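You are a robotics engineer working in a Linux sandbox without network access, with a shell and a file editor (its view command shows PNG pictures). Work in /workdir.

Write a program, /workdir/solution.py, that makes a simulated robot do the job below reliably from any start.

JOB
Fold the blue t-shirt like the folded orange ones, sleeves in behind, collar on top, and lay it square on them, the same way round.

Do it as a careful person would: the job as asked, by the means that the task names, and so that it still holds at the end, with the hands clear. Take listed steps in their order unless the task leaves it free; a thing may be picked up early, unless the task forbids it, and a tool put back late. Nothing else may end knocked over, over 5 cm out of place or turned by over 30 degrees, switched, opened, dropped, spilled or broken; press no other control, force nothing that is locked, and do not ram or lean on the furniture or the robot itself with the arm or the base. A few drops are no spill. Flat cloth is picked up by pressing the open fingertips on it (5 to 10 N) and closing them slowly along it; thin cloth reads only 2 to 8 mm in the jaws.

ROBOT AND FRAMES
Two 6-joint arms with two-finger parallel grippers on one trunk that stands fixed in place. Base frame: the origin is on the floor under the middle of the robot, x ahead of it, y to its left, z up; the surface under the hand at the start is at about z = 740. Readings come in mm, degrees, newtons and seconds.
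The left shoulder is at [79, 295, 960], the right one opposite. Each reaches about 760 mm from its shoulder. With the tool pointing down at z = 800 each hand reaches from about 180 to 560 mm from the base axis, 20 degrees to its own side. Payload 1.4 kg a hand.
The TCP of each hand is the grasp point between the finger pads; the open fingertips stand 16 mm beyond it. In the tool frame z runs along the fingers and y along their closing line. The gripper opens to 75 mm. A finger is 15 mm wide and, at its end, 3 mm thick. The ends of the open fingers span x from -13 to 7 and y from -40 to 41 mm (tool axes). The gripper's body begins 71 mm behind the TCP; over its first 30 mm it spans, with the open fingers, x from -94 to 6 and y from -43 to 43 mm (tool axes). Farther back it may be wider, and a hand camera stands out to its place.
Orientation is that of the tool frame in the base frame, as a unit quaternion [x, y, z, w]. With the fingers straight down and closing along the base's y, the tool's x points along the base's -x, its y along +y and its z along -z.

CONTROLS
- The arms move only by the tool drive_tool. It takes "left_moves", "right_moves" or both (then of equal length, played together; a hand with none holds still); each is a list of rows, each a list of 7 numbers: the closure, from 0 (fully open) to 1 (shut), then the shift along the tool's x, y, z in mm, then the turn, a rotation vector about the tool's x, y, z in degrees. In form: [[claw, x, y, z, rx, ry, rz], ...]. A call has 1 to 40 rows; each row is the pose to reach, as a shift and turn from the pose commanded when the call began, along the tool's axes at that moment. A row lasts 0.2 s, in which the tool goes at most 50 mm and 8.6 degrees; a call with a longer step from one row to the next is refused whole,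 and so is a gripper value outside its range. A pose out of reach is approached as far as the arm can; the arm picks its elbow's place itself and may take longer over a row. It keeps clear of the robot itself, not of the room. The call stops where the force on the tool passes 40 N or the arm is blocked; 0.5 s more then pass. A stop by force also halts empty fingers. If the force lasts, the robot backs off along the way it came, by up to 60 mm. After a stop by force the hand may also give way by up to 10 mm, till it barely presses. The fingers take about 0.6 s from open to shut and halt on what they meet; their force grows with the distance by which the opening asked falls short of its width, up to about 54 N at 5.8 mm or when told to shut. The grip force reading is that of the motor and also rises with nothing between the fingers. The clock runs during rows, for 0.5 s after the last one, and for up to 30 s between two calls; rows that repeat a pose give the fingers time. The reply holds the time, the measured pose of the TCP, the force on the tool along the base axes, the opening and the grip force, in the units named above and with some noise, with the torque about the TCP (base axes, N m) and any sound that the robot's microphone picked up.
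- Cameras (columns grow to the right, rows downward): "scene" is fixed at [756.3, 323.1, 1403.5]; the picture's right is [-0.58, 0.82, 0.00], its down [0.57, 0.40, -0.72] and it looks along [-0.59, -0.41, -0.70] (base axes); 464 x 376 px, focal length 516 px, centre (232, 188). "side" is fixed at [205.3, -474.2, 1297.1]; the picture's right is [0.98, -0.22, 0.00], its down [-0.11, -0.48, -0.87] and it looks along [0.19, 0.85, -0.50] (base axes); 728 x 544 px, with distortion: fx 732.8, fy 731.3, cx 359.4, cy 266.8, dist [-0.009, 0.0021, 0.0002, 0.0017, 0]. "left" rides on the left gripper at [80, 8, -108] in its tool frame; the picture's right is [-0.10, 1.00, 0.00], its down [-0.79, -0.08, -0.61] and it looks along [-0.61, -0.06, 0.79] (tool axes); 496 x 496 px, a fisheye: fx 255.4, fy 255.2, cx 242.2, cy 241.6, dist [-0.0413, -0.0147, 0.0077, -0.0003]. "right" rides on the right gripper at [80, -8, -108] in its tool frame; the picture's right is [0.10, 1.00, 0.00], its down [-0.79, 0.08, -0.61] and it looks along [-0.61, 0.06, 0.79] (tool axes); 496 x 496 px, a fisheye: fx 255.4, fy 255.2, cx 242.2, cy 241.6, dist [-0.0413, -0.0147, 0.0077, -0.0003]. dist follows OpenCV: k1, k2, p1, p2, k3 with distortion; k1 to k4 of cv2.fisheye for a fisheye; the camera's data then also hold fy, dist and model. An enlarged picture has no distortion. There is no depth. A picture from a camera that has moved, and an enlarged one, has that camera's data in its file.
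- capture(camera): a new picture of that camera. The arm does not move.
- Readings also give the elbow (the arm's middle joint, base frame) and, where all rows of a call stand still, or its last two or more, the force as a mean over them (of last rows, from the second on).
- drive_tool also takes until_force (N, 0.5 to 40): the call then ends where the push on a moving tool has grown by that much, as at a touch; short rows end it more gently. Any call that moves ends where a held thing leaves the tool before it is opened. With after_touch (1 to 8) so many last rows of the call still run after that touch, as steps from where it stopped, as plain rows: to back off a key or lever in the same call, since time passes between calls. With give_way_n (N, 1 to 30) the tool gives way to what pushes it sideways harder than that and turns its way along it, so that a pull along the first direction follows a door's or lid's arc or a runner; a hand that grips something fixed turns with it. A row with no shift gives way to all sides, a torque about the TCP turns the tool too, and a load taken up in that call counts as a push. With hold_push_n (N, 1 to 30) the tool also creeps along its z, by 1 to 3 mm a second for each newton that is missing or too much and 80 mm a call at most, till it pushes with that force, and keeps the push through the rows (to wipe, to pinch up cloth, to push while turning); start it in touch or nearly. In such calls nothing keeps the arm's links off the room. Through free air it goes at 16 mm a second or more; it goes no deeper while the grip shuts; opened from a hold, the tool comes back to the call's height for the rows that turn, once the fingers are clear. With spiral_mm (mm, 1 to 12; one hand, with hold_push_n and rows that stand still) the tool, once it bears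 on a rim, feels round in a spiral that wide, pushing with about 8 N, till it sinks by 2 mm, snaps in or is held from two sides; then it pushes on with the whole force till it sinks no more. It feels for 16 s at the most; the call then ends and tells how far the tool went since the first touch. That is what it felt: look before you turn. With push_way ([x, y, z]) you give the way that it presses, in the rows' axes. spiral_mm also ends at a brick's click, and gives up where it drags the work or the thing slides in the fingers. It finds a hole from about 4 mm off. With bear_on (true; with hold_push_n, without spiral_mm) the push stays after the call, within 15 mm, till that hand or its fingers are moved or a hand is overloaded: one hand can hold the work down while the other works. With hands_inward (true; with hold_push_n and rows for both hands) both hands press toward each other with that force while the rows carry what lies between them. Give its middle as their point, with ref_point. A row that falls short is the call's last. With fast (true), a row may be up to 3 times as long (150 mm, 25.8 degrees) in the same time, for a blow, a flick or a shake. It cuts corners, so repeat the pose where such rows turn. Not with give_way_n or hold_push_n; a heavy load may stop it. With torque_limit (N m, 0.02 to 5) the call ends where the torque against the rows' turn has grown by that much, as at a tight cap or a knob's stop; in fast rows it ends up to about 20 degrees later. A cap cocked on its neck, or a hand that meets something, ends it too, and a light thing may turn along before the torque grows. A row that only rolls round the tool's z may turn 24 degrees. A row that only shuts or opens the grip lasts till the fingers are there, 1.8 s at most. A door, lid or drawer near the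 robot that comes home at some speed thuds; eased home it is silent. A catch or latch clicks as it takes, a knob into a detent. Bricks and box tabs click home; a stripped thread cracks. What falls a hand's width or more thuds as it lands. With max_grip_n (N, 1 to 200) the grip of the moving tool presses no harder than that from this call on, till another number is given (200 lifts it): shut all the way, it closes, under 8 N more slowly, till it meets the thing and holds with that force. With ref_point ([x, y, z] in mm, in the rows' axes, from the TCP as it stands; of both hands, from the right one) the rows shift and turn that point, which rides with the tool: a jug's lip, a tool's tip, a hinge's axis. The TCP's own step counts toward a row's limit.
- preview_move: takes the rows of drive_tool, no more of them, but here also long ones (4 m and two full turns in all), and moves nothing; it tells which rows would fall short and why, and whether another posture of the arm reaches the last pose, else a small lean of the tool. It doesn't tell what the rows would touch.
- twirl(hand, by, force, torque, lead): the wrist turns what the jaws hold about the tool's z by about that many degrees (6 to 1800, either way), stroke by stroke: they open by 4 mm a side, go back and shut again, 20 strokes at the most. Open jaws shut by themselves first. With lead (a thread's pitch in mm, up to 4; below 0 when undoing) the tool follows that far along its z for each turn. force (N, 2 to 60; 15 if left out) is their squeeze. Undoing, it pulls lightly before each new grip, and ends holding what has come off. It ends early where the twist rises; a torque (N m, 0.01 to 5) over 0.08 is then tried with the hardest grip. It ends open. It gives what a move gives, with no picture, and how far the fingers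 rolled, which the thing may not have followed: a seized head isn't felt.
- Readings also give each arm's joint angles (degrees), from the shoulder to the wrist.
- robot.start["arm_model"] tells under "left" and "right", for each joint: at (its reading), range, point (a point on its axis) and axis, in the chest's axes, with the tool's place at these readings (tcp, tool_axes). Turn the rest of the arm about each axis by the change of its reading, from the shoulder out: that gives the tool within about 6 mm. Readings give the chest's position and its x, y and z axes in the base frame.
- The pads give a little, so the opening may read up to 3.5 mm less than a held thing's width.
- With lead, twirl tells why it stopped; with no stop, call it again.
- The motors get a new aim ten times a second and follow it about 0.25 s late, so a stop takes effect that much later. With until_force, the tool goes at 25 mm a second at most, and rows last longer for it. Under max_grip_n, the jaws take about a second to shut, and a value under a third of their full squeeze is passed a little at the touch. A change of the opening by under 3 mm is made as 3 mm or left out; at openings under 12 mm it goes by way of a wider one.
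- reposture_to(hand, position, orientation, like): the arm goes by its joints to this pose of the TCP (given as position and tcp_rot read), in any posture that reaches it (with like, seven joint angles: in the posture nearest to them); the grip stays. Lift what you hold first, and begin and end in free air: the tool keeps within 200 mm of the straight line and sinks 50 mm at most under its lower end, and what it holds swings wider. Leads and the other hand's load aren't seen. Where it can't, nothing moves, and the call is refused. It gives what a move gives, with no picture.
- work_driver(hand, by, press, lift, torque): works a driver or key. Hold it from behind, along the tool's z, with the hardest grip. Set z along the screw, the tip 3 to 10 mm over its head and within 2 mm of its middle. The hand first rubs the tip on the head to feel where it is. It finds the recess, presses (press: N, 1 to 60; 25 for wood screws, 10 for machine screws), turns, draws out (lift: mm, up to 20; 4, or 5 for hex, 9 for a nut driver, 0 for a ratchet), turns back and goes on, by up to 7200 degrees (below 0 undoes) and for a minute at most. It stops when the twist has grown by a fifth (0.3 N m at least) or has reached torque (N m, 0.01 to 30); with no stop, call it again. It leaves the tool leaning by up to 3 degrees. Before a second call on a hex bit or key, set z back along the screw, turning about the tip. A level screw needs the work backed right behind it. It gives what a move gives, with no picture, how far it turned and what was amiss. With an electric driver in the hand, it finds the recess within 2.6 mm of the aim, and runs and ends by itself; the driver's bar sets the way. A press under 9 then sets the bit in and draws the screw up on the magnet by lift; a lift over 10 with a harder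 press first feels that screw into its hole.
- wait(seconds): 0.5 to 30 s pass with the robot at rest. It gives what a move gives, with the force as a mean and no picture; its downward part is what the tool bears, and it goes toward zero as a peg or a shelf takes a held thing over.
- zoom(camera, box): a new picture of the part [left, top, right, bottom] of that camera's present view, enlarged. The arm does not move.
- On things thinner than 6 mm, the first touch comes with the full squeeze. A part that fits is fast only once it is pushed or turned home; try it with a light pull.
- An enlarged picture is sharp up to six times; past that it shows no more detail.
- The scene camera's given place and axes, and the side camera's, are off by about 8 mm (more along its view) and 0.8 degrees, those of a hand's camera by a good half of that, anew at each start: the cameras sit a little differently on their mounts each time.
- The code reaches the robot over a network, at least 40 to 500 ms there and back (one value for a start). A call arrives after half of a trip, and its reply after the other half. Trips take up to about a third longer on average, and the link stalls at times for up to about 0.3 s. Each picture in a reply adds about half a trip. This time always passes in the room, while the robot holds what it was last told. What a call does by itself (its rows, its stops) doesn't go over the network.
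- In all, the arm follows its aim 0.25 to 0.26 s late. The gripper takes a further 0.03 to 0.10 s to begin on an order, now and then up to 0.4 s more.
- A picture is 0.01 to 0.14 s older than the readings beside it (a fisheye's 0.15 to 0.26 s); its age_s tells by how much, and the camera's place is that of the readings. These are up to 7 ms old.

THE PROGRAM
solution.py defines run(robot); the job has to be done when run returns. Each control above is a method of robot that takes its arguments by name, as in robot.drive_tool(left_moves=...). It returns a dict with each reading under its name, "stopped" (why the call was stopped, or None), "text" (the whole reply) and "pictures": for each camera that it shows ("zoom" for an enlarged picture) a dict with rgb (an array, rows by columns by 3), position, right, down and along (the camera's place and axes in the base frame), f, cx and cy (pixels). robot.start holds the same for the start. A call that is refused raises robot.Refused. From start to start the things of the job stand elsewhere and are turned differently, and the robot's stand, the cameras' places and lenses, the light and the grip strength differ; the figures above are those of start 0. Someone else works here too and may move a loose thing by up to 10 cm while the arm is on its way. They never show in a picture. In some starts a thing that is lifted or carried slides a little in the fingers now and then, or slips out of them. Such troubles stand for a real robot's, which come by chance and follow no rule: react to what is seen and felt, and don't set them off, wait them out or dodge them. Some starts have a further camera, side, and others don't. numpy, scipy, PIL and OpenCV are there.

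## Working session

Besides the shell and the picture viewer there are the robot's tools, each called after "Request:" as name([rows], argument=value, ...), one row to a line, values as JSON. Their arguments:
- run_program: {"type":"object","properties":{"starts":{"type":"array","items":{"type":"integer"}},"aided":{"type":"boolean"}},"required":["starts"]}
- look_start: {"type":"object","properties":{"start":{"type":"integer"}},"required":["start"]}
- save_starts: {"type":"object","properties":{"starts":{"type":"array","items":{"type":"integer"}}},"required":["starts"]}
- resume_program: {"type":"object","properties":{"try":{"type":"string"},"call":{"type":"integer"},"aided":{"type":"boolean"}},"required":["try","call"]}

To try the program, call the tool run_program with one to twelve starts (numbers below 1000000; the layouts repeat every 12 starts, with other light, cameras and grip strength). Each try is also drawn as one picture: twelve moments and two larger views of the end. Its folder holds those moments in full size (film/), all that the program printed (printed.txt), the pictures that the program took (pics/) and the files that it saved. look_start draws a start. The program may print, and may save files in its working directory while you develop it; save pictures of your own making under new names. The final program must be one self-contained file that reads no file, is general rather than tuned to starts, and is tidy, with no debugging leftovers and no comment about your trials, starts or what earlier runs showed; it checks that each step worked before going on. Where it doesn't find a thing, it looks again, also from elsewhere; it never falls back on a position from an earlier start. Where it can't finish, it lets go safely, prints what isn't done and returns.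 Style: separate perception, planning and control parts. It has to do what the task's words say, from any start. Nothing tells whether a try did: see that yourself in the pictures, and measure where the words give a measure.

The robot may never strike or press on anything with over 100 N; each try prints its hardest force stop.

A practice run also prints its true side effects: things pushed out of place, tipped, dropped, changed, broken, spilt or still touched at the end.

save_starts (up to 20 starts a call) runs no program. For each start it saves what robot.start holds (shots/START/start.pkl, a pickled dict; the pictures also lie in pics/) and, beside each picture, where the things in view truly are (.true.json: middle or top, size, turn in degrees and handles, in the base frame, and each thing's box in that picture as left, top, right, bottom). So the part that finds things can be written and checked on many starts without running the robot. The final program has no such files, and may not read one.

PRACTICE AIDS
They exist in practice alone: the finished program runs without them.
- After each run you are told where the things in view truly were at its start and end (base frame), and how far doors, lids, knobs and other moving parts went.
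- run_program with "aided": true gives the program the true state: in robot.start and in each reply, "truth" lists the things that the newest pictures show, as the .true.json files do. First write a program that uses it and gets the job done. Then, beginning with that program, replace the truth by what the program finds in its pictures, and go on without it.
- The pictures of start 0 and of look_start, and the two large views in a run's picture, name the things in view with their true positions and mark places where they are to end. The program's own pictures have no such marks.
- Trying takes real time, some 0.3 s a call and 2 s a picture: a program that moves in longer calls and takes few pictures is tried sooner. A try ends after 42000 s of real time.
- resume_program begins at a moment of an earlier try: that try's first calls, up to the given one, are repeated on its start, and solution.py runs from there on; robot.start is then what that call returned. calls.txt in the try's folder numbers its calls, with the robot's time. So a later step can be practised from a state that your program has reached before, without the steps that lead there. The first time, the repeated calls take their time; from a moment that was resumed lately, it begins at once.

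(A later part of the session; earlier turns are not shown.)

```bash
cd /workdir && cat src/f_steps.py
```

```text
# ======================================================================================
# Planning: where to take hold of the shirt, and where to lay it
# ======================================================================================

# Distances of the two long folds from the shirt's middle. They are made narrow, as they spread while the shirt hangs.
HEM_FOLD, TOP_FOLD = 102.0, 97.0
FOLD_CREEP = 8.0  # a fold that is laid down comes to lie so far inside its pinches
SEAM, SLEEVE = 153.0, 200.0  # distances of other lines by which the shirt hangs straight
INSET = 20.0  # of a pinch from the cloth's edge
HALVING_INSET = 31.0  # of the pinches across the strip: they have to take the sides that are folded in
STACKING_GAP = 82.0  # between the hands on the last fold; hung from so near its middle, the shirt does not flare
STACKING_COST = 1.5  # at most, for the pile to count as within reach of both hands


@dataclass
class Hold:
    """Two spots by which to hang the shirt. In a lengthwise hold the first is on the hem."""
    kind: str
    cost: float
    spots: np.ndarray
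    closings: tuple
    hang: float = 440.0
    body: np.ndarray = None  # in a lengthwise hold, the way from the held line to the shirt's middle
    slack: bool = True  # whether there may be cloth to pull out between the spots

    @property
    def lengthwise(self):
        return self.body is not None

    @property
    def width(self):
        return NARROW if self.lengthwise else WIDE


def lengthwise_holds(lie):
    """Along a fold line or a side seam: hung from these, the rest of the shirt falls straight. A shirt that has to
    be turned over is held near its seam, since what is outside the hands falls over its front."""
    fold = (HEM_FOLD + FOLD_CREEP, TOP_FOLD + FOLD_CREEP)
    lines = [*itertools.product((fold[0], SEAM), (fold[1], SEAM)), (SEAM, SLEEVE)]
    for side, (hem, top) in itertools.product((1, -1), lines):
        ends, misses = lie.line(side * hem, side * top)
        way, on_fold = unit(ends[1] - ends[0]), (hem, top) == fold
        if norm(ends[1] - ends[0]) > 280:
            cost = 1.5 * (not on_fold if lie.survey.face_up else top < SEAM) + 0.7 * (top == SLEEVE)
            cost += np.maximum(misses - 8, 0).sum() / 18 + 4.5 * (1 - lie.wing(side)) + max(600 - lie.spread.score, 0) / 150
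            yield Hold("fold" if on_fold else "seam", cost, ends + np.outer([INSET, -INSET], way), (bearing(way) + 90,) * 2,
                       SLEEVE_TIP[0] + (hem + 3 * top) / 4 - 22, -side * lie.spread.across, misses.max() > 15 or not on_fold)


def corner_worths(corners, laid):
    """How likely each corner of the outline is one of the shirt's own: it is sharp and thin, or it hung lowest."""
    worths = np.clip((np.array([corner.sharpness for corner in corners]) - 50) / 90, 0, 1)
    if laid:
        tips = np.array([corner.tip for corner in corners])
        for end, thickness in zip(laid.ends, laid.thicknesses):
            worths += (norm(tips - end) < 80) * np.interp(thickness, [4.0, 6.0], [0.2, -0.3])
        worths = np.maximum(worths, 1.3 * (laid.depth(tips) / max(laid.depth(tips).max(), 120)) ** 4)
    return worths


def corner_roles(lie, laid, tips):
    """How surely each tip is a corner of the hem, how surely a sleeve, and on which side of the shirt it is. Between
    hands wide apart either the whole hem hangs down from the sleeves, or one sleeve does, far from the other."""
    if laid and laid.gap > 440 and lie.spread.score < 560:
        depths, sides = laid.depth(tips), (tips - np.mean(laid.ends, 0)) @ left_of(laid.trail)
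        lowest, held = 1.0 * (depths > 0.88 * depths.max()), 1.0 * (norm(tips[:, None] - laid.ends).min(1) < 80)
        if np.ptp(sides[lowest > 0]) > 270:
            return lowest, held, sides
        return 0 * lowest, (depths == depths.max()) + held * (sides * sides[depths.argmax()] < 0), sides
    own = lie.spread.own(tips)
    hems, sleeves = (lie.known * np.clip(1.4 - norm(np.c_[abs(own[:, 0]), own[:, 1]] - point) / reach, 0, 1)
                     for point, reach in ((HEM_CORNER, 80), (SLEEVE_TIP, 130)))
    return hems, sleeves, own[:, 0]


def outline_holds(lie, laid):
    """By two corners of the outline with little cloth beyond their line; best are a corner of the hem and the tip of
    the sleeve above it, next best both sleeves."""
    corners, cloth = lie.survey.corners(), lie.survey.grid.points[lie.survey.mask][::9]
    tips, worths = np.array([corner.tip for corner in corners]), corner_worths(corners, laid)
    hems, sleeves, sides = corner_roles(lie, laid, tips)
    for i, j in itertools.combinations(range(len(corners)), 2):
        apart, same_line = norm(tips[i] - tips[j]), laid is not None and laid.depth(tips[[i, j]]).max() < 90
        flank = (sides[i] * sides[j] > 0) * max(hems[i] * sleeves[j], hems[j] * sleeves[i])
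        beyond = 0.5 - abs(np.mean((cloth - tips[i]) @ left_of(tips[j] - tips[i]) > 0) - 0.5)
        cost = (np.interp(apart, [130, 330, 400, 600], [8.3, 7.0, 7.0, 7.4]) - worths[i] - worths[j] + 2.0 * same_line
                - 2.2 * flank + np.interp(sleeves[i] * sleeves[j], [0, 1], [3 * beyond, -1.0]) + hems[i] * hems[j])
        if apart > 130:
            yield Hold("outline", cost, np.array([corners[k].tip + 26 * corners[k].inward for k in (i, j)]),
                       tuple(bearing(corners[k].inward) + 90 for k in (i, j)))


def possible_holds(lie, laid):
    return [*outline_holds(lie, laid), *(lengthwise_holds(lie) if lie.known else ())]


def second_fold(lie, tolerance):
    """The spots and the way to the body for the second long fold, if the first is made and the rest lies well."""
    if not (lie.known and lie.survey.face_up):
        return None
    side, heights = max((1, -1), key=lie.wing), np.linspace(40, 400, 10)
    edge = np.array([lie.survey.shape.stretch(lie.spread.on_table((0, v)), -side * lie.spread.across)[1] for v in heights])
    line = np.polyfit(heights, edge, 1)
    hem, top = np.polyval(line, [0, top_edge(TOP_FOLD)])
    ends, misses = lie.line(side * (2 * HEM_FOLD - hem), side * (2 * TOP_FOLD - top))
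    flaws = [abs(edge - np.polyval(line, heights)).max() / 14, abs(hem - HEM_FOLD) / 24, abs(top - TOP_FOLD) / 16,
             lie.panel_flaw(-side * 75, side * 115) / 18, misses.max() / 22, (1 - lie.wing(side)) / 0.35,
             (PRINT_AREA - lie.survey.print_area) / 1800]
    print('flaws', np.round(flaws, 2), round(hem), round(top))  # DEV
    if max(flaws) > tolerance:
        return None
    return ends + np.outer([INSET, -INSET], unit(ends[1] - ends[0])), -side * lie.spread.across


def cross_section(survey, box, along):
    """The span from edge to edge of the garment, `along` from its box's middle."""
    right, left = np.median([survey.shape.stretch(box.point(along + step, 0), left_of(box.along)) for step in (0, 15, 30)], 0)
    return Span(box.point(along, (right + left) / 2), box.angle, left - right)


def across_pinch(space, span, scoop=False):
    """The cost and the poses of pinching there, the hands facing each other. To scoop up a fold, they slide onto it."""
    spots, wishes = [span.place(hand) for hand in HANDS], [span.angle - 90 * SIDE[hand] for hand in HANDS]
    if space.calibration.table.outside(spots).max() > -20:
        return np.inf, None
    if scoop:
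        return space.together(spots, [span.angle] * 2, 20, wishes, GRIP * heading(span.angle), (35, 10))
    return space.together(spots, [span.angle] * 2, 30, wishes)


def trailed(way, pull, distance, box):
    """Which way a garment's edge leads once it has been drawn so far in the direction `pull`."""
    arm = box.length / 2 - GRIP / 2
    pivot = arm + (box.length ** 2 + box.width ** 2) / (13 * arm)
    return pull + 2 * np.degrees(np.arctan(np.tan(np.radians(wrap(way - pull)) / 2) * np.exp(-distance / pivot)))


@dataclass
class Lay:
    """Where the hands end when they lay the cloth, and how far ahead of that they begin."""
    span: Span
    travel: float
    cost: float


@dataclass
class Tow:
    """One hand's pinch on an edge, and the stops through which it draws it."""
    hand: str
    pose: np.ndarray
    stops: list


class Planner:
    """Chooses poses and places so that each step is in reach and leaves the next one in reach."""

    def __init__(self, space):
        self.space, self.table = space, space.calibration.table
        self.reach = functools.partial(holding_reach, space.calibration)
        self._halving_cost = functools.lru_cache(None)(self._halving_cost)

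    def home(self):
        """A good place to lay the shirt, however it is held."""
        return self.lay(Hold("any", 0.0, None, None), 400.0, 1)

    @staticmethod
    def _spans(gap, turns, step):
        angle, x, y = (a.ravel() for a in np.meshgrid(turns, np.arange(80.0, 720, step), np.arange(-640.0, 641, step)))
        return Span(np.c_[x, y], angle, gap)

    def _lay_costs(self, spans, trail, hang, yaws):
        """For each span, the cost and the travel of laying there; `yaws` gives a hand's choice of yaws at a place."""
        def cost(height, ahead):
            return sum(self.reach(hand, height).cost(place, *yaws(hand, place))
                       for hand in HANDS for place in [spans.place(hand, trail * ahead)])

        travels = hang + np.array([25.0, 0, -25, -55, -90, -130])
        starts = np.array([cost(50 * round(hang / 50 + 0.4), travel) + (max(hang + 25 - travel, 0) / 55) ** 2 for travel in travels])
        cloth = Rectangle(spans.moved(trail * 0.37 * hang).middle, spans.angle, 0.84 * hang, spans.gap + 30)
        swept = Rectangle(spans.moved(trail * (hang / 2 - 35)).middle, spans.angle, hang + 70, spans.gap + 50)
        costs = cost(12, 0) + cost(12, -55) + starts.min(0) + overhang(self.table, cloth.corners()).sum(0) + crowding(swept, self.space.pile)
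        return costs, trail * travels[starts.argmin(0)]

    def _pinch_costs(self, spans, *closings):
        return sum(self.reach(hand, 0).cost(place, *(closing + turn for closing in closings for turn in (90, -90)))
                   + 4 * overhang(self.table, place, 25) for hand in HANDS for place in [spans.place(hand)])

    def lay(self, hold, gap, trail, collar=None):
        """Where to lay the held shirt; with `collar`, the hand at that end, this makes the first long fold."""
        spans = self._spans(gap, np.arange(-60.0, 61, 5), 20)
        if hold.lengthwise:
            costs, travels = self._lay_costs(spans, trail, hold.hang, lambda *_: (spans.angle + 90, spans.angle - 90))
            beyond = hold.hang - SLEEVE_TIP[0] + TOP_FOLD - (15 if collar else 0)
            costs += self._pinch_costs(spans.moved(trail * beyond, 425 - gap), spans.angle)
        else:
            costs, travels = self._lay_costs(spans, trail, hold.hang, lambda hand, place: [outward(hand, place)])
            costs += 0.3 * self._pinch_costs(spans.moved(trail * 300, 400 - gap), *(spans.angle + np.c_[[0, 45, 90, 135]]))
        if collar:
            middles, ups = spans.moved(trail * (TOP_FOLD - GRIP)).middle, spans.angle + 90 * SIDE[collar]
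            index, cost = cheapest(costs, lambda i: min(self.halving_cost(middles[i], ups[i]), 7.0), 1500)
        else:
            index, cost = costs.argmin(), costs.min()
        return Lay(spans.pick(index), travels[index], cost)

    def spreading(self, lie, holds, start):
        """The first of these holds that is in reach: it, the poses that pinch it, its lay, and the hand at the collar
        if this makes the first long fold."""
        for hold in holds:
            for cost, poses, lay, collar in sorted(self._ways_to_hold(hold, lie.survey.face_up), key=lambda way: way[0]):
                route = Route(self.space, start)
                add_pinch(route, poses, hold.width)
                add_lift(route, 80)
                add_carry(route, lay.span.moved(0.45 * lay.travel), hold.hang + 70, QUICK)
                add_lay(route, lay.span, lay.travel, hold.hang, 12)
                if route.possible():
                    return hold, poses, lay, collar
        return None

    def widened(self, lay, hold, gap, collar, start):
        """The lay anew for a shirt that has been pulled out to `gap`; a slacker one if the arms have no room for that."""
        for gap in np.linspace(gap, lay.span.gap, 4):
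            found = self.lay(hold, gap, np.sign(lay.travel), collar)
            found.span = replace(found.span, yaws=lay.span.yaws, limit=lay.span.limit)
            route = Route(self.space, start)
            add_lay(route, found.span, found.travel, hold.hang, 8)
            if route.possible():
                return found
        return lay

    def fetching(self, survey):
        """The hand that best reaches a corner of the outline, and its pose there."""
        options = [(cost - corner.sharpness / 60, hand, pose) for corner in survey.corners() for hand in HANDS
                   for stance in [self.space.stance(hand, corner.tip + 32 * corner.inward, bearing(corner.inward) + 90, 60)]
                   for cost, pose in zip(stance.costs[:1], stance.poses)]
        if not options:
            raise Unreachable("the shirt is out of reach")
        return min(options, key=lambda option: option[0])[1:]

    def _ways_to_hold(self, hold, face_up):
        play = 20 if hold.lengthwise else 60
        for order in ([0, 1], [1, 0]):
            spots, closings = hold.spots[order], np.array(hold.closings)[order]
            span = Span.between(*spots)
            if abs(wrap(span.angle)) > 125 or not self.space.together(spots, closings, play)[1]:
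                continue
            trail, collar = 1, None
            if hold.lengthwise:
                trail = np.sign(hold.body @ heading(span.angle)) * (1 if face_up else -1)
                collar = HANDS[order.index(1)] if hold.kind == "fold" and face_up else None
            lay = self.lay(hold, max(span.gap + 8, 400), trail, collar)
            turn = wrap(lay.span.angle - span.angle)
            wishes = [outward(hand, lay.span.place(hand, min(lay.travel / 2, 0))) for hand in HANDS]
            if hold.lengthwise:
                wishes = [wish + wrap(lay.span.angle + 90 - wish, 180) for wish in wishes]
            cost, poses = self.space.together(spots, closings, play, np.array(wishes) - turn)
            if poses:
                lay.span = replace(lay.span, gap=span.gap + 8, yaws=Span.held_by(poses).yaws, limit=105 if hold.lengthwise else 50)
                yield cost + lay.cost + abs(turn) / 90, poses, lay, collar

    def tucking(self, spots, body):
        """The poses that pinch the second long fold, and which way of their span the body lies."""
        ways = [self.space.together(spots[order] + GRIP * body, [bearing(body)] * 2, 20, slide=GRIP * body)
                for order in ([0, 1], [1, 0]) if abs(wrap(Span.between(*spots[order]).angle)) < 110]
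        _, poses = min(ways, key=lambda way: way[0])
        if not poses:
            raise Unreachable("the second long fold is out of reach")
        return poses, np.sign(body @ heading(Span.held_by(poses).angle))

    def halving_cost(self, middle, up):
        """The cost of pinching across a strip at `middle`, with some room for it lying a little elsewhere."""
        return self._halving_cost(*np.round(middle / 20).astype(int).tolist(), int(round(wrap(up) / 5)))

    def _halving_cost(self, x, y, up):
        return across_pinch(self.space, Span(20.0 * np.array([x, y]), 5.0 * up, 2 * (TOP_FOLD - FOLD_CREEP - HALVING_INSET)))[0]

    def halving(self, span, width, start):
        """The poses that pinch across the strip at this span, and its lay; nothing if that is out of reach."""
        _, poses = across_pinch(self.space, span)
        if not poses:
            return None
        lay = self.packet_lay(Span.held_by(poses), width)
        route = Route(self.space, start)
        add_pinch(route, poses, NARROW)
        add_halving(route, lay)
        return (poses, lay) if route.possible() else None

    def packet_lay(self, held, width):
        """Where to lay the shirt that hangs by its middle, so that both hands can take it to the pile from there."""
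        spans = replace(self._spans(held.gap + TAUT, np.arange(-100.0, 101, 5), 20), yaws=held.yaws)
        yaws = dict(zip(HANDS, held.yaws))
        costs, travels = self._lay_costs(spans, 1, HALF_HANG, lambda hand, place: [
            natural_yaw(hand, place, spans.angle + yaws[hand], spans.limit)])
        for hand in HANDS:
            off = wrap(spans.angle + yaws[hand] - outward(hand, spans.place(hand)))
            costs += (np.maximum(abs(off) - spans.limit, 0) / 25) ** 2
        packets = Rectangle(spans.moved(FOLDED_LENGTH / 2 - GRIP).middle, spans.angle, FOLDED_LENGTH, width)
        near = np.nonzero(costs < costs.min() + 8)[0]
        folds = spans.pick(near)
        crowded = Space(self.space.calibration, replace(self.berth, length=self.berth.length + 40, width=self.berth.width + 40))
        costs = (costs[near] + np.minimum(self._inward_cost(folds, 0, 10, -GRIP - 15), 8)
                 + (wrap(folds.angle - self.berth.angle) / 60) ** 2 + crowding(packets.pick(near), self.berth, 50))

        def tightness(index):
            poses = folds.pick(index).poses(self.space, 15)
            pickup, _ = across_pinch(crowded, replace(folds.pick(index).moved(-5), gap=STACKING_GAP), scoop=True)
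            return max(8 - self.space.margins(np.array([poses[hand] for hand in HANDS])).min(), 0) ** 2 / 16 + min(pickup, 8)

        index, cost = cheapest(costs, tightness, 400)
        return Lay(folds.pick(index), travels[near[index]], cost)

    def _hitch_cost(self, hand, hitch, way):
        return np.maximum(*(self.reach(hand, 0).cost(hitch + out * heading(way), way + 90, way - 90) for out in (0, GRIP)))

    def _inward_cost(self, spans, height, *aheads):
        """The cost of both hands standing at the spans, and ahead of them, with their fingers sloping toward each other."""
        return sum(np.max([self.reach(hand, height).cost(spans.place(hand, ahead), spans.angle - 90 * SIDE[hand],
                                                   spans.angle - 70 * SIDE[hand]) for ahead in aheads], 0) for hand in HANDS)

    def stacking_cost(self, piles):
        """The cost of laying the folded shirt on a pile that stands there."""
        spans = Span(piles.point(GRIP - FOLDED_LENGTH / 2, 0), piles.angle, STACKING_GAP + TAUT)
        beyond = sum(np.maximum(norm(spans.place(hand, HALF_HANG) - shoulder(hand)[:2]) - 730, 0) for hand in HANDS)
        return beyond / 25 + np.minimum(self._inward_cost(spans, PILE_HEIGHT + 15, 0, -NARROW)
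                                        + self._inward_cost(spans, PILE_HEIGHT + HALF_HANG + 25, HALF_HANG + 5), 5)

    def berthing(self, pile, home, garment=None):
        """The pushes to where both hands reach over the pile, even if it ends a little off, and it can be pushed home."""
        def cost(piles):
            return sum(self.stacking_cost(replace(piles, centre=piles.point(8, 8 * side), angle=piles.angle + 5 * side))
                       for side in (1, -1))

        mover = PileMover(self.space.calibration)
        return mover.plan(pile, lambda piles: 2 * cost(piles), garment, extra=lambda end: mover.homing(end, home, depth=1)[0])[1]

    def berth(self):
        """Where the pile will stand once both hands reach over it."""
        pile = self.space.pile
        shoves = self.berthing(pile, pile) if self.stacking_cost(pile) > STACKING_COST else []
        return shoves[-1].goal if shoves else pile

    def stacking(self, fold):
        """The poses that pinch the folded shirt at this fold."""
        _, poses = across_pinch(self.space, replace(fold, gap=STACKING_GAP), scoop=True)
        if not poses:
            raise Unreachable("the folded shirt is out of reach")
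        return poses

    def pile_lay(self, packet, held):
        """The lay that brings the shirt, pinched at this span, square onto the pile; and how far it hangs."""
        pile, along = self.space.pile, packet.local(held.middle)[0]
        span = replace(held, middle=pile.point(along + 5, 0), angle=pile.angle, floor=PILE_HEIGHT)
        hang = packet.length / 2 - along
        return Lay(span.moved(wider=TAUT), hang + 5, 0.0), hang

    def haul(self, garment, edges, next_cost):
        """The straight tow along the table, by one of these edges, that leaves the garment best for the next step."""
        options = []
        for turn in edges:
            box = leading_with(garment, turn)
            arm = box.length / 2 - GRIP
            hitch = box.point(arm, 0)
            off, distance = (a.ravel() for a in np.meshgrid(np.arange(-90.0, 91, 7.5), np.arange(30.0, 451, 30)))
            costs = distance / 300 + (off / 60) ** 2
            for share in (0.5, 1.0):
                end = hitch + share * distance[:, None] * heading(box.angle + off)
                way = trailed(box.angle, box.angle + off, share * distance, box)
                moved = Rectangle(end - arm * heading(way), way, box.length, box.width)
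                costs += crowding(moved, self.space.pile) / 2 + overhang(self.table, moved.corners(), -40).sum(0) / 4
            costs += np.maximum(35 - self.space.pile.outside(end + 70 * heading(way)), 0) / 6
            for hand in HANDS:
                reach = (self._hitch_cost(hand, hitch[None], box.angle)
                         + self.reach(hand, 12).cost(end + 55 * heading(way), *(way + np.array([[60], [90], [120], [-60], [-90], [-120]]))))
                index, cost = cheapest(costs + reach, lambda i: next_cost(leading_with(moved.pick(i), -turn)))
                options.append((cost, hand, hitch, box.angle, off[index], distance[index], box))
        cost, hand, hitch, way, off, distance, box = min(options, key=lambda option: option[0])
        if cost == np.inf:
            raise Unreachable("the shirt cannot be drawn to where both hands reach it")
        return self._tow(hand, [(hitch + run * heading(way + off), 16.0, trailed(way, way + off, run, box))
                                for run in distance * np.array([0, 0.1, 0.4, 0.7, 1])])

    def _tow(self, hand, stops):
        (hitch, _, way), (end, _, last_way) = stops[0], stops[-1]
        wish = outward(hand, (hitch + end) / 2) - wrap(last_way - way) / 2
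        stance = self.space.stance(hand, hitch, way, 20, wish + wrap(way + 90 - wish, 180), -GRIP * heading(way))
        if not len(stance.costs):
            raise Unreachable("the edge of the shirt is out of reach")
        return Tow(hand, stance.poses[0], stops)
```

```bash
cd /workdir && cat src/h_job.py src/g_control.py
```

```text
# ======================================================================================
# The job. Each step looks whether the one before it worked, acts, and names the step that follows.
# ======================================================================================

MAX_STEPS = 80
STEPS_TO_REFOLD = 20
FLARE = 15.0  # by so much the folded shirt gets narrower as it is carried to the pile
PILE_RIM = np.array([6.0, 8.0])  # by so much the rounded pile is longer and wider than it looks


class Job:
    def __init__(self, robot):
        self.calibration = Calibration(robot.start)
        self.arms = Arms(robot, self.calibration)
        self.space = self.arms.space
        self.planner = self.laid = self.pile_home = self.stacked = None
        self.whereabouts = np.array([450.0, 0.0])
        self.random = np.random.default_rng(0)
        self.steps = self.rounds = self.lays = 0
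        self.undone = "the blue shirt is not folded"

    def do(self):
        self.get_bearings()
        self.go_on(self.spread)

    def go_on(self, step):
        failures = 0
        while step and self.steps < MAX_STEPS + 12 * (step != self.spread):
            self.steps += 1
            try:
                step, failures = step(), 0
            except (Failure, self.arms.robot.Refused) as trouble:
                print(f"{step.__name__}: {trouble}")
                self.set_down()
                failures += 1
                if failures > 1 and step != self.restore:
                    step = self.fetch if failures % 4 == 0 else self.spread

    @property
    def tolerance(self):
        """How large a flaw is let pass: more as the chances to do better run out."""
        return np.interp(self.steps, [MAX_STEPS / 4, MAX_STEPS], [1.0, 1.5])

    # ---- Looking ----

    def take_pictures(self, poses):
        with self.arms.route() as route:
            route.move({hand: poses.get(hand, survey_pose(hand, self.whereabouts)) for hand in HANDS}, QUICK)
            route.pause(2)
        return [self.arms.picture(hand) for hand in poses]

    def sweep(self):
        return [picture for joints in SWEEP
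                for picture in self.take_pictures({hand: pose_at(hand, np.array(joints, float)) for hand in HANDS})]

    def search(self, colour, heights, pictures=None):
        """Roughly where the garment of this colour is, from the picture of a sweep that shows the most of it."""
        surveys = [Survey([picture], self.calibration.table, colour, heights) for picture in pictures or self.sweep()]
        found = [survey for survey in surveys if survey.found]
        if not found:
            raise Failure(f"nothing {colour.__name__} is on the table")
        return np.median([survey.centre for survey in found], axis=0)

    def get_bearings(self):
        pictures = self.sweep()
        if self.calibration.fit(pictures) < 0.6 and self.calibration.fit(self.sweep()) < 0.4:
            raise Failure("the table's edges are not clear")
        self.arms.take_bearings()
        pictures = [self.calibration.locate(picture) for picture in pictures]
        self.whereabouts = self.search(Picture.blue, FLAT, pictures)
        self.look_at_pile(self.search(Picture.orange, PILED, pictures))

    def survey(self, poses, colour, heights):
        pictures = self.take_pictures(poses)
        survey = Survey(pictures, self.calibration.table, colour, heights)
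        if survey.found:
            outline = at_height(survey.outline, heights[-1])
            pictures = [self.arms.picture(picture.hand, picture.box_around(outline)) for picture in pictures]
            survey = Survey(pictures, self.calibration.table, colour, heights)
        return survey

    def overlook(self, place):
        near = min(HANDS, key=lambda hand: norm(place - shoulder(hand)[:2]))
        return {near: overlook_pose(self.space, near, place)}

    def look_at_pile(self, place):
        for _ in range(3):
            survey = self.survey(self.overlook(place), Picture.orange, PILED)
            if survey.found and survey.face_up and not survey.cut_off:
                known, seen = self.space.pile, Rectangle.around(survey.outline).facing(survey.centre - survey.print_centre)
                self.space.pile = Rectangle(seen.centre, seen.angle, *PILE_RIM + [seen.length, seen.width])
                if not known or norm(known.centre - self.space.pile.centre) > 20:
                    self.planner = Planner(self.space)
                return
            place = survey.centre if survey.found else self.search(Picture.orange, PILED)
        raise Failure("the pile of orange shirts was not found")

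    def look_at_shirt(self, heights=FLAT):
        for attempt in range(3):
            poses = {} if heights == STACKED else {hand: survey_pose(hand, self.whereabouts) for hand in HANDS}
            if attempt == 1 or not poses:
                poses.update(self.overlook(self.whereabouts))
            survey = self.survey(poses, Picture.blue, heights)
            self.whereabouts = survey.centre if survey.found else self.search(Picture.blue, FLAT)
            if survey.found and (attempt == 2 or not survey.cut_off):
                return survey
        raise Failure("the blue shirt was not found")

    # ---- Handling ----

    def pinch(self, poses, width, slide=(0.0, 0.0)):
        with self.arms.route() as route:
            add_pinch(route, poses, width, slide)
        if not all(self.arms.holds_cloth(hand) for hand in poses):
            raise Failure("a pinch came up empty")

    def pull_taut(self, span, height):
        """Spread the hands till they lag behind their aim; returns the length of the cloth between them."""
        gap = span.gap
        while span.gap - gap < 24 and span.gap < 600:
            span = span.moved(wider=55)
            try:
                with self.arms.route() as route:
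                    route.move(span.poses(self.space, height), BRISK)
                    route.pause(1)
            except Unreachable:
                break
            gap = norm(self.arms.pose("left")[:3] - self.arms.pose("right")[:3])
        return gap - 8

    def tow(self, tow):
        self.pinch({tow.hand: tow.pose}, NARROW, -(GRIP - 3) * heading(tow.stops[0][2]))
        with self.arms.route() as route:
            add_tow(route, tow.hand, tow.stops)
        self.whereabouts = tow.stops[-1][0] - 100 * heading(tow.stops[-1][2])

    def shove(self, shove):
        """Feel for the table beside the pile, then push along it."""
        hand = shove.pusher.hand
        with self.arms.route() as route:
            add_probe(route, hand, backed(shove.poses[0]), shove.pusher.width)
        self.space.pile = None
        try:
            with self.arms.route(np.clip(self.arms.pose(hand)[2] - TABLE_Z, -14, 3) - 1) as route:
                add_shove(route, hand, shove.poses)
        finally:
            self.space.pile = shove.end

    def set_down(self):
        """After a mishap: lay on the table whatever still hangs from a hand, open the jaws and lift them."""
        for _ in range(3):
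            self.arms.take_bearings()
            holding = [hand for hand in HANDS if self.arms.holds_cloth(hand) and self.arms.pose(hand)[2] > TABLE_Z + 100]
            try:
                with self.arms.route() as route:
                    route.jaws([hand for hand in HANDS if hand not in holding], OPENING)
                    route.pause(2)
                    if holding:
                        add_lowering(route, holding[-1], self.planner.home.span)
                        self.whereabouts = self.planner.home.span.moved(150).middle
                    route.move({hand: lifted(route.end(hand), max(TABLE_Z + 130 - route.end(hand)[2], 0)) for hand in HANDS}, BRISK)
                return
            except Failure as trouble:
                print(f"letting go: {trouble}")
        self.arms.open_jaws()

    def push_pile_home(self, garment=None):
        """Give the pile one push toward where it stood, if it needs one."""
        shoves = self.pile_home and PileMover(self.calibration).homing(self.space.pile, self.pile_home, garment)[1]
        if shoves:
            self.shove(shoves[0])
        return bool(shoves)

    @property
    def pile_astray(self):
        return self.pile_home is not None and misplacement(self.space.pile, self.pile_home) > 1.5

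    # ---- Steps ----

    def fetch(self, survey=None):
        """One hand takes the shirt by a corner and lays it where both hands reach it."""
        hand, pose = self.planner.fetching(survey or self.look_at_shirt(STACKED if self.stacked else FLAT))
        self.laid = self.stacked = None
        self.undone, self.whereabouts = "the blue shirt is not folded", self.planner.home.span.moved(70).middle
        with self.arms.route() as route:
            route.move({OTHER[hand]: parked(OTHER[hand])}, QUICK)
        self.pinch({hand: pose}, WIDE)
        with self.arms.route() as route:
            route.shift([hand], [0, 0, 60], BRISK)
            add_lowering(route, hand, self.planner.home.span)
        return self.spread

    def spread(self, survey=None):
        """Hang the shirt from both hands, shake it and lay it out; from a fold line, this makes the first long fold."""
        survey = survey or self.look_at_shirt()
        if self.space.pile.outside(survey.outline).min() < -25:
            return self.fetch(survey)
        if self.pile_astray:
            self.look_at_pile(self.space.pile.centre)
            if self.push_pile_home(Rectangle.around(survey.outline)):
                return self.spread
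        lie, whim = Lie(survey, self.laid), np.clip(0.2 * (self.rounds - 3), 0, 2.5)
        holds = sorted(possible_holds(lie, self.laid), key=lambda hold: hold.cost + whim * self.random.random())
        self.rounds += 1
        plan = self.planner.spreading(lie, holds, self.arms.row)
        if not plan:
            return self.fetch(survey)
        hold, poses, lay, collar = plan
        self.pinch(poses, hold.width)
        self.laid, thicknesses = None, [self.arms.opening(hand) for hand in HANDS]
        hanging, height = lay.span.moved(0.45 * lay.travel, -12), hold.hang + 70
        with self.arms.route() as route:
            add_lift(route, 80)
            add_carry(route, hanging, height, QUICK)
        if hold.slack:
            hanging = replace(hanging, gap=self.pull_taut(hanging, height) - 10)
            lay = self.planner.widened(lay, hold, hanging.gap + 10, collar, self.arms.row)
        with self.arms.route() as route:
            route.move(hanging.poses(self.space, height), BRISK)
            add_shakes(route, hanging, height)
            add_lay(route, lay.span, lay.travel, hold.hang, 8 if hold.lengthwise else 13)
        self.laid = Laid([lay.span.place(hand) for hand in HANDS], thicknesses, np.sign(lay.travel) * heading(lay.span.angle))
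        self.whereabouts = lay.span.moved(0.45 * lay.travel).middle
        return self.tuck if collar else self.spread

    def tuck(self):
        """Fold the second side in behind, which leaves a strip."""
        survey = self.look_at_shirt()
        fold = second_fold(Lie(survey, self.laid), self.tolerance)
        if fold is None:
            return self.spread(survey)
        poses, way = self.planner.tucking(*fold)
        self.pinch(poses, NARROW, GRIP * fold[1])
        self.laid = None
        with self.arms.route() as route:
            add_tuck(route, Span.held_by(poses), way)
        self.rounds = 0
        return self.halve

    def halve(self):
        """Lift the strip by its middle and lay it with the lower half underneath."""
        survey = self.look_at_shirt(FOLDED)
        strip = survey.face_up and survey.frame(survey.print_centre - survey.centre)
        if not strip or strip_flaw(survey, strip) > self.tolerance:
            return self.spread(survey)
        waist = cross_section(survey, strip, strip.length / 2 - FOLDED_LENGTH * min(strip.length / 462, 1))
        plan = self.planner.halving(waist.moved(wider=-2 * HALVING_INSET), strip.width + 15, self.arms.row)
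        if not plan:
            self.tow(self.planner.haul(strip, (0, 180), lambda moved: self.planner.halving_cost(moved.centre, moved.angle)))
            return self.halve
        poses, lay = plan
        self.pinch(poses, NARROW)
        with self.arms.route() as route:
            add_halving(route, lay)
        self.whereabouts, self.lays = lay.span.moved(HALF_HANG / 2).middle, 0
        return self.stack

    def stack(self):
        """Push the pile to where both hands reach over it, and lay the folded shirt on it."""
        survey = self.look_at_shirt(FOLDED)
        packet = survey.face_up and survey.frame(survey.centre - survey.print_centre)
        flared = replace(self.space.pile, width=self.space.pile.width + FLARE)
        if not packet or packet_flaw(survey, packet, flared) > 1.3 * self.tolerance:
            return self.spread(survey)
        self.undone = "the folded blue shirt is not on the pile"
        self.look_at_pile(self.space.pile.centre)
        self.pile_home = self.pile_home or self.space.pile
        shoves = self.planner.stacking_cost(self.space.pile) > STACKING_COST and self.planner.berthing(
            self.space.pile, self.pile_home, packet)
        if shoves:
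            self.shove(shoves[0])
            return self.stack
        return self.lay_on_pile(survey, packet)

    def lay_on_pile(self, survey, packet):
        poses = self.planner.stacking(cross_section(survey, packet, GRIP + 8 - packet.length / 2))
        self.pinch(poses, NARROW, (GRIP - 3) * packet.along)
        held = replace(Span.held_by({hand: self.arms.pose(hand) for hand in HANDS}), floor=self.space.ground(packet.centre))
        self.stacked = None
        with self.arms.route() as route:
            add_stacking(route, held, *self.planner.pile_lay(packet, held))
        self.lays += 1
        return self.inspect

    def look_at_stack(self):
        """See the shirt on the pile; the pile under it has moved as the shirt has."""
        self.whereabouts = self.space.pile.centre
        survey = self.look_at_shirt(STACKED)
        packet = survey.frame(self.space.pile.along)
        self.stacked = self.stacked or (self.space.pile, packet)
        self.space.pile = self.stacked[0].carried(self.stacked[1], packet)
        return survey, packet

    def inspect(self):
        """See whether the shirt is neat and lies square on the pile; if it is only askew, lay it again."""
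        survey, packet = self.look_at_stack()
        if not survey.face_up or packet_flaw(survey, packet, self.space.pile) > self.tolerance:
            self.undone = "the blue shirt is not neatly folded"
        elif stack_flaw(survey, self.space.pile) > self.tolerance:
            self.undone = "the blue shirt does not lie square on the pile"
            if self.lays < 3:
                return self.lay_on_pile(survey, packet)
        else:
            self.undone = None
        return self.restore

    def restore(self):
        """Push the pile back to where it stood. If the shirt on it will not do, begin again."""
        if self.push_pile_home():
            self.look_at_stack()
            return self.restore
        return self.fetch if self.undone and self.steps < MAX_STEPS - STEPS_TO_REFOLD else None


def run(robot):
    job = Job(robot)
    try:
        job.do()
    except (Failure, robot.Refused) as trouble:
        print(f"Gave up: {trouble}")
    job.set_down()
    print(f"Not done: {job.undone}." if job.undone else "The blue shirt lies folded on the pile.")
    if job.pile_astray:
        print("Not done: the pile is not back where it stood.")


# ======================================================================================
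# Control: the arms and their cameras
# ======================================================================================

MAX_ROWS, MAX_CALL_TURN, PLAIN_SHIFT, PLAIN_TURN = 40, 160.0, 49.5, 8.5


class Stopped(Failure):
    """A move did not run to its end."""


class Arms:
    """Plays rows of true poses on the robot, and takes pictures with the hands' cameras."""

    def __init__(self, robot, calibration):
        self.robot, self.calibration = robot, calibration
        self.space = Space(calibration)
        self.reply = robot.start
        self.aims = [self._read_frame(hand) for hand in HANDS]
        self.take_bearings()

    def _read_frame(self, hand):
        return (np.array(self.reply[hand + "_position"], float),
                Rotation.from_quat(self.reply[hand + "_tcp_rot"]).as_matrix())

    def _read_joints(self, hand):
        return np.delete(np.array(self.reply[hand + "_joint angles"], float), 2)

    def pose(self, hand):
        return self.calibration.true_pose(hand, self._read_joints(hand))

    def opening(self, hand):
        return self.reply[hand + "_grip_width"]

    def holds_cloth(self, hand):
        return 1.2 < self.opening(hand) < 16

    def take_bearings(self):
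        """Go on from where the hands truly are."""
        widths = np.array([min(self.opening(hand), OPENING) for hand in HANDS])
        self.row = Row(np.array([self.pose(hand) for hand in HANDS]), widths * (widths > 16), np.zeros(2))

    def picture(self, hand, box=None):
        if box is None:
            data = self.robot.capture(camera=hand)["pictures"][hand]
        else:
            data = self.robot.zoom(camera=hand, box=box)["pictures"]["zoom"]
        return self.calibration.locate(Picture(hand, data, self._read_joints(hand)))

    @contextlib.contextmanager
    def route(self, rise=0.0):
        """A route from where the hands are, to be filled with legs; it is played, higher by `rise`, as the block ends."""
        route = Route(self.space, self.row)
        yield route
        self.play([replace(row, poses=lifted(row.poses, rise)) for row in route.rows()])

    def open_jaws(self):
        self.reply = self.robot.drive_tool(left_moves=[[0.0] * 7] * 3, right_moves=[[0.0] * 7] * 3)
        self.take_bearings()

    def _aims(self, row):
        """The TCP frames to command so that the soft arms truly stand and push as the row says."""
        aims = []
        for hand, pose, push in zip(HANDS, row.poses, row.pushes):
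            joints = joints_for(hand, pose)
            tip, axes = tool_frame(hand, self.calibration.readings_for(hand, joints) + yielding(hand, joints, push))
            aims.append((tip - FINGERTIP * axes[:, 2], axes))
        return aims

    def play(self, rows):
        while rows:
            moves, aims, fast = ([], []), self.aims, False
            for row in rows[:MAX_ROWS]:
                ahead = self._aims(row)
                turns = [turn_between(old[1], new[1]) for old, new in zip(self.aims, ahead)]
                if norm(np.array(turns)).max() > MAX_CALL_TURN:
                    break
                for i, (place, axes) in enumerate(ahead):
                    origin, frame = self.aims[i]
                    fast |= norm(place - aims[i][0]) > PLAIN_SHIFT or norm(turn_between(aims[i][1], axes)) > PLAIN_TURN
                    moves[i].append(np.r_[1 - row.widths[i] / OPENING, frame.T @ (place - origin), turns[i]].tolist())
                aims = ahead
            self._drive(moves, bool(fast), aims, rows[len(moves[0]) - 1])
            rows = rows[len(moves[0]):]

    def _drive(self, moves, fast, aims, last):
        preview = self.robot.preview_move(left_moves=moves[0], right_moves=moves[1])["text"]
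        if "fall short" in preview:
            raise Unreachable(preview)
        self.reply = self.robot.drive_tool(left_moves=moves[0], right_moves=moves[1], fast=fast)
        self.aims, self.row = aims, last
        if self.reply["stopped"] or "out of reach" in self.reply["text"]:
            self.aims = [self._read_frame(hand) for hand in HANDS]
            self.take_bearings()
            raise Stopped(self.reply["stopped"] or "a hand fell short")
```

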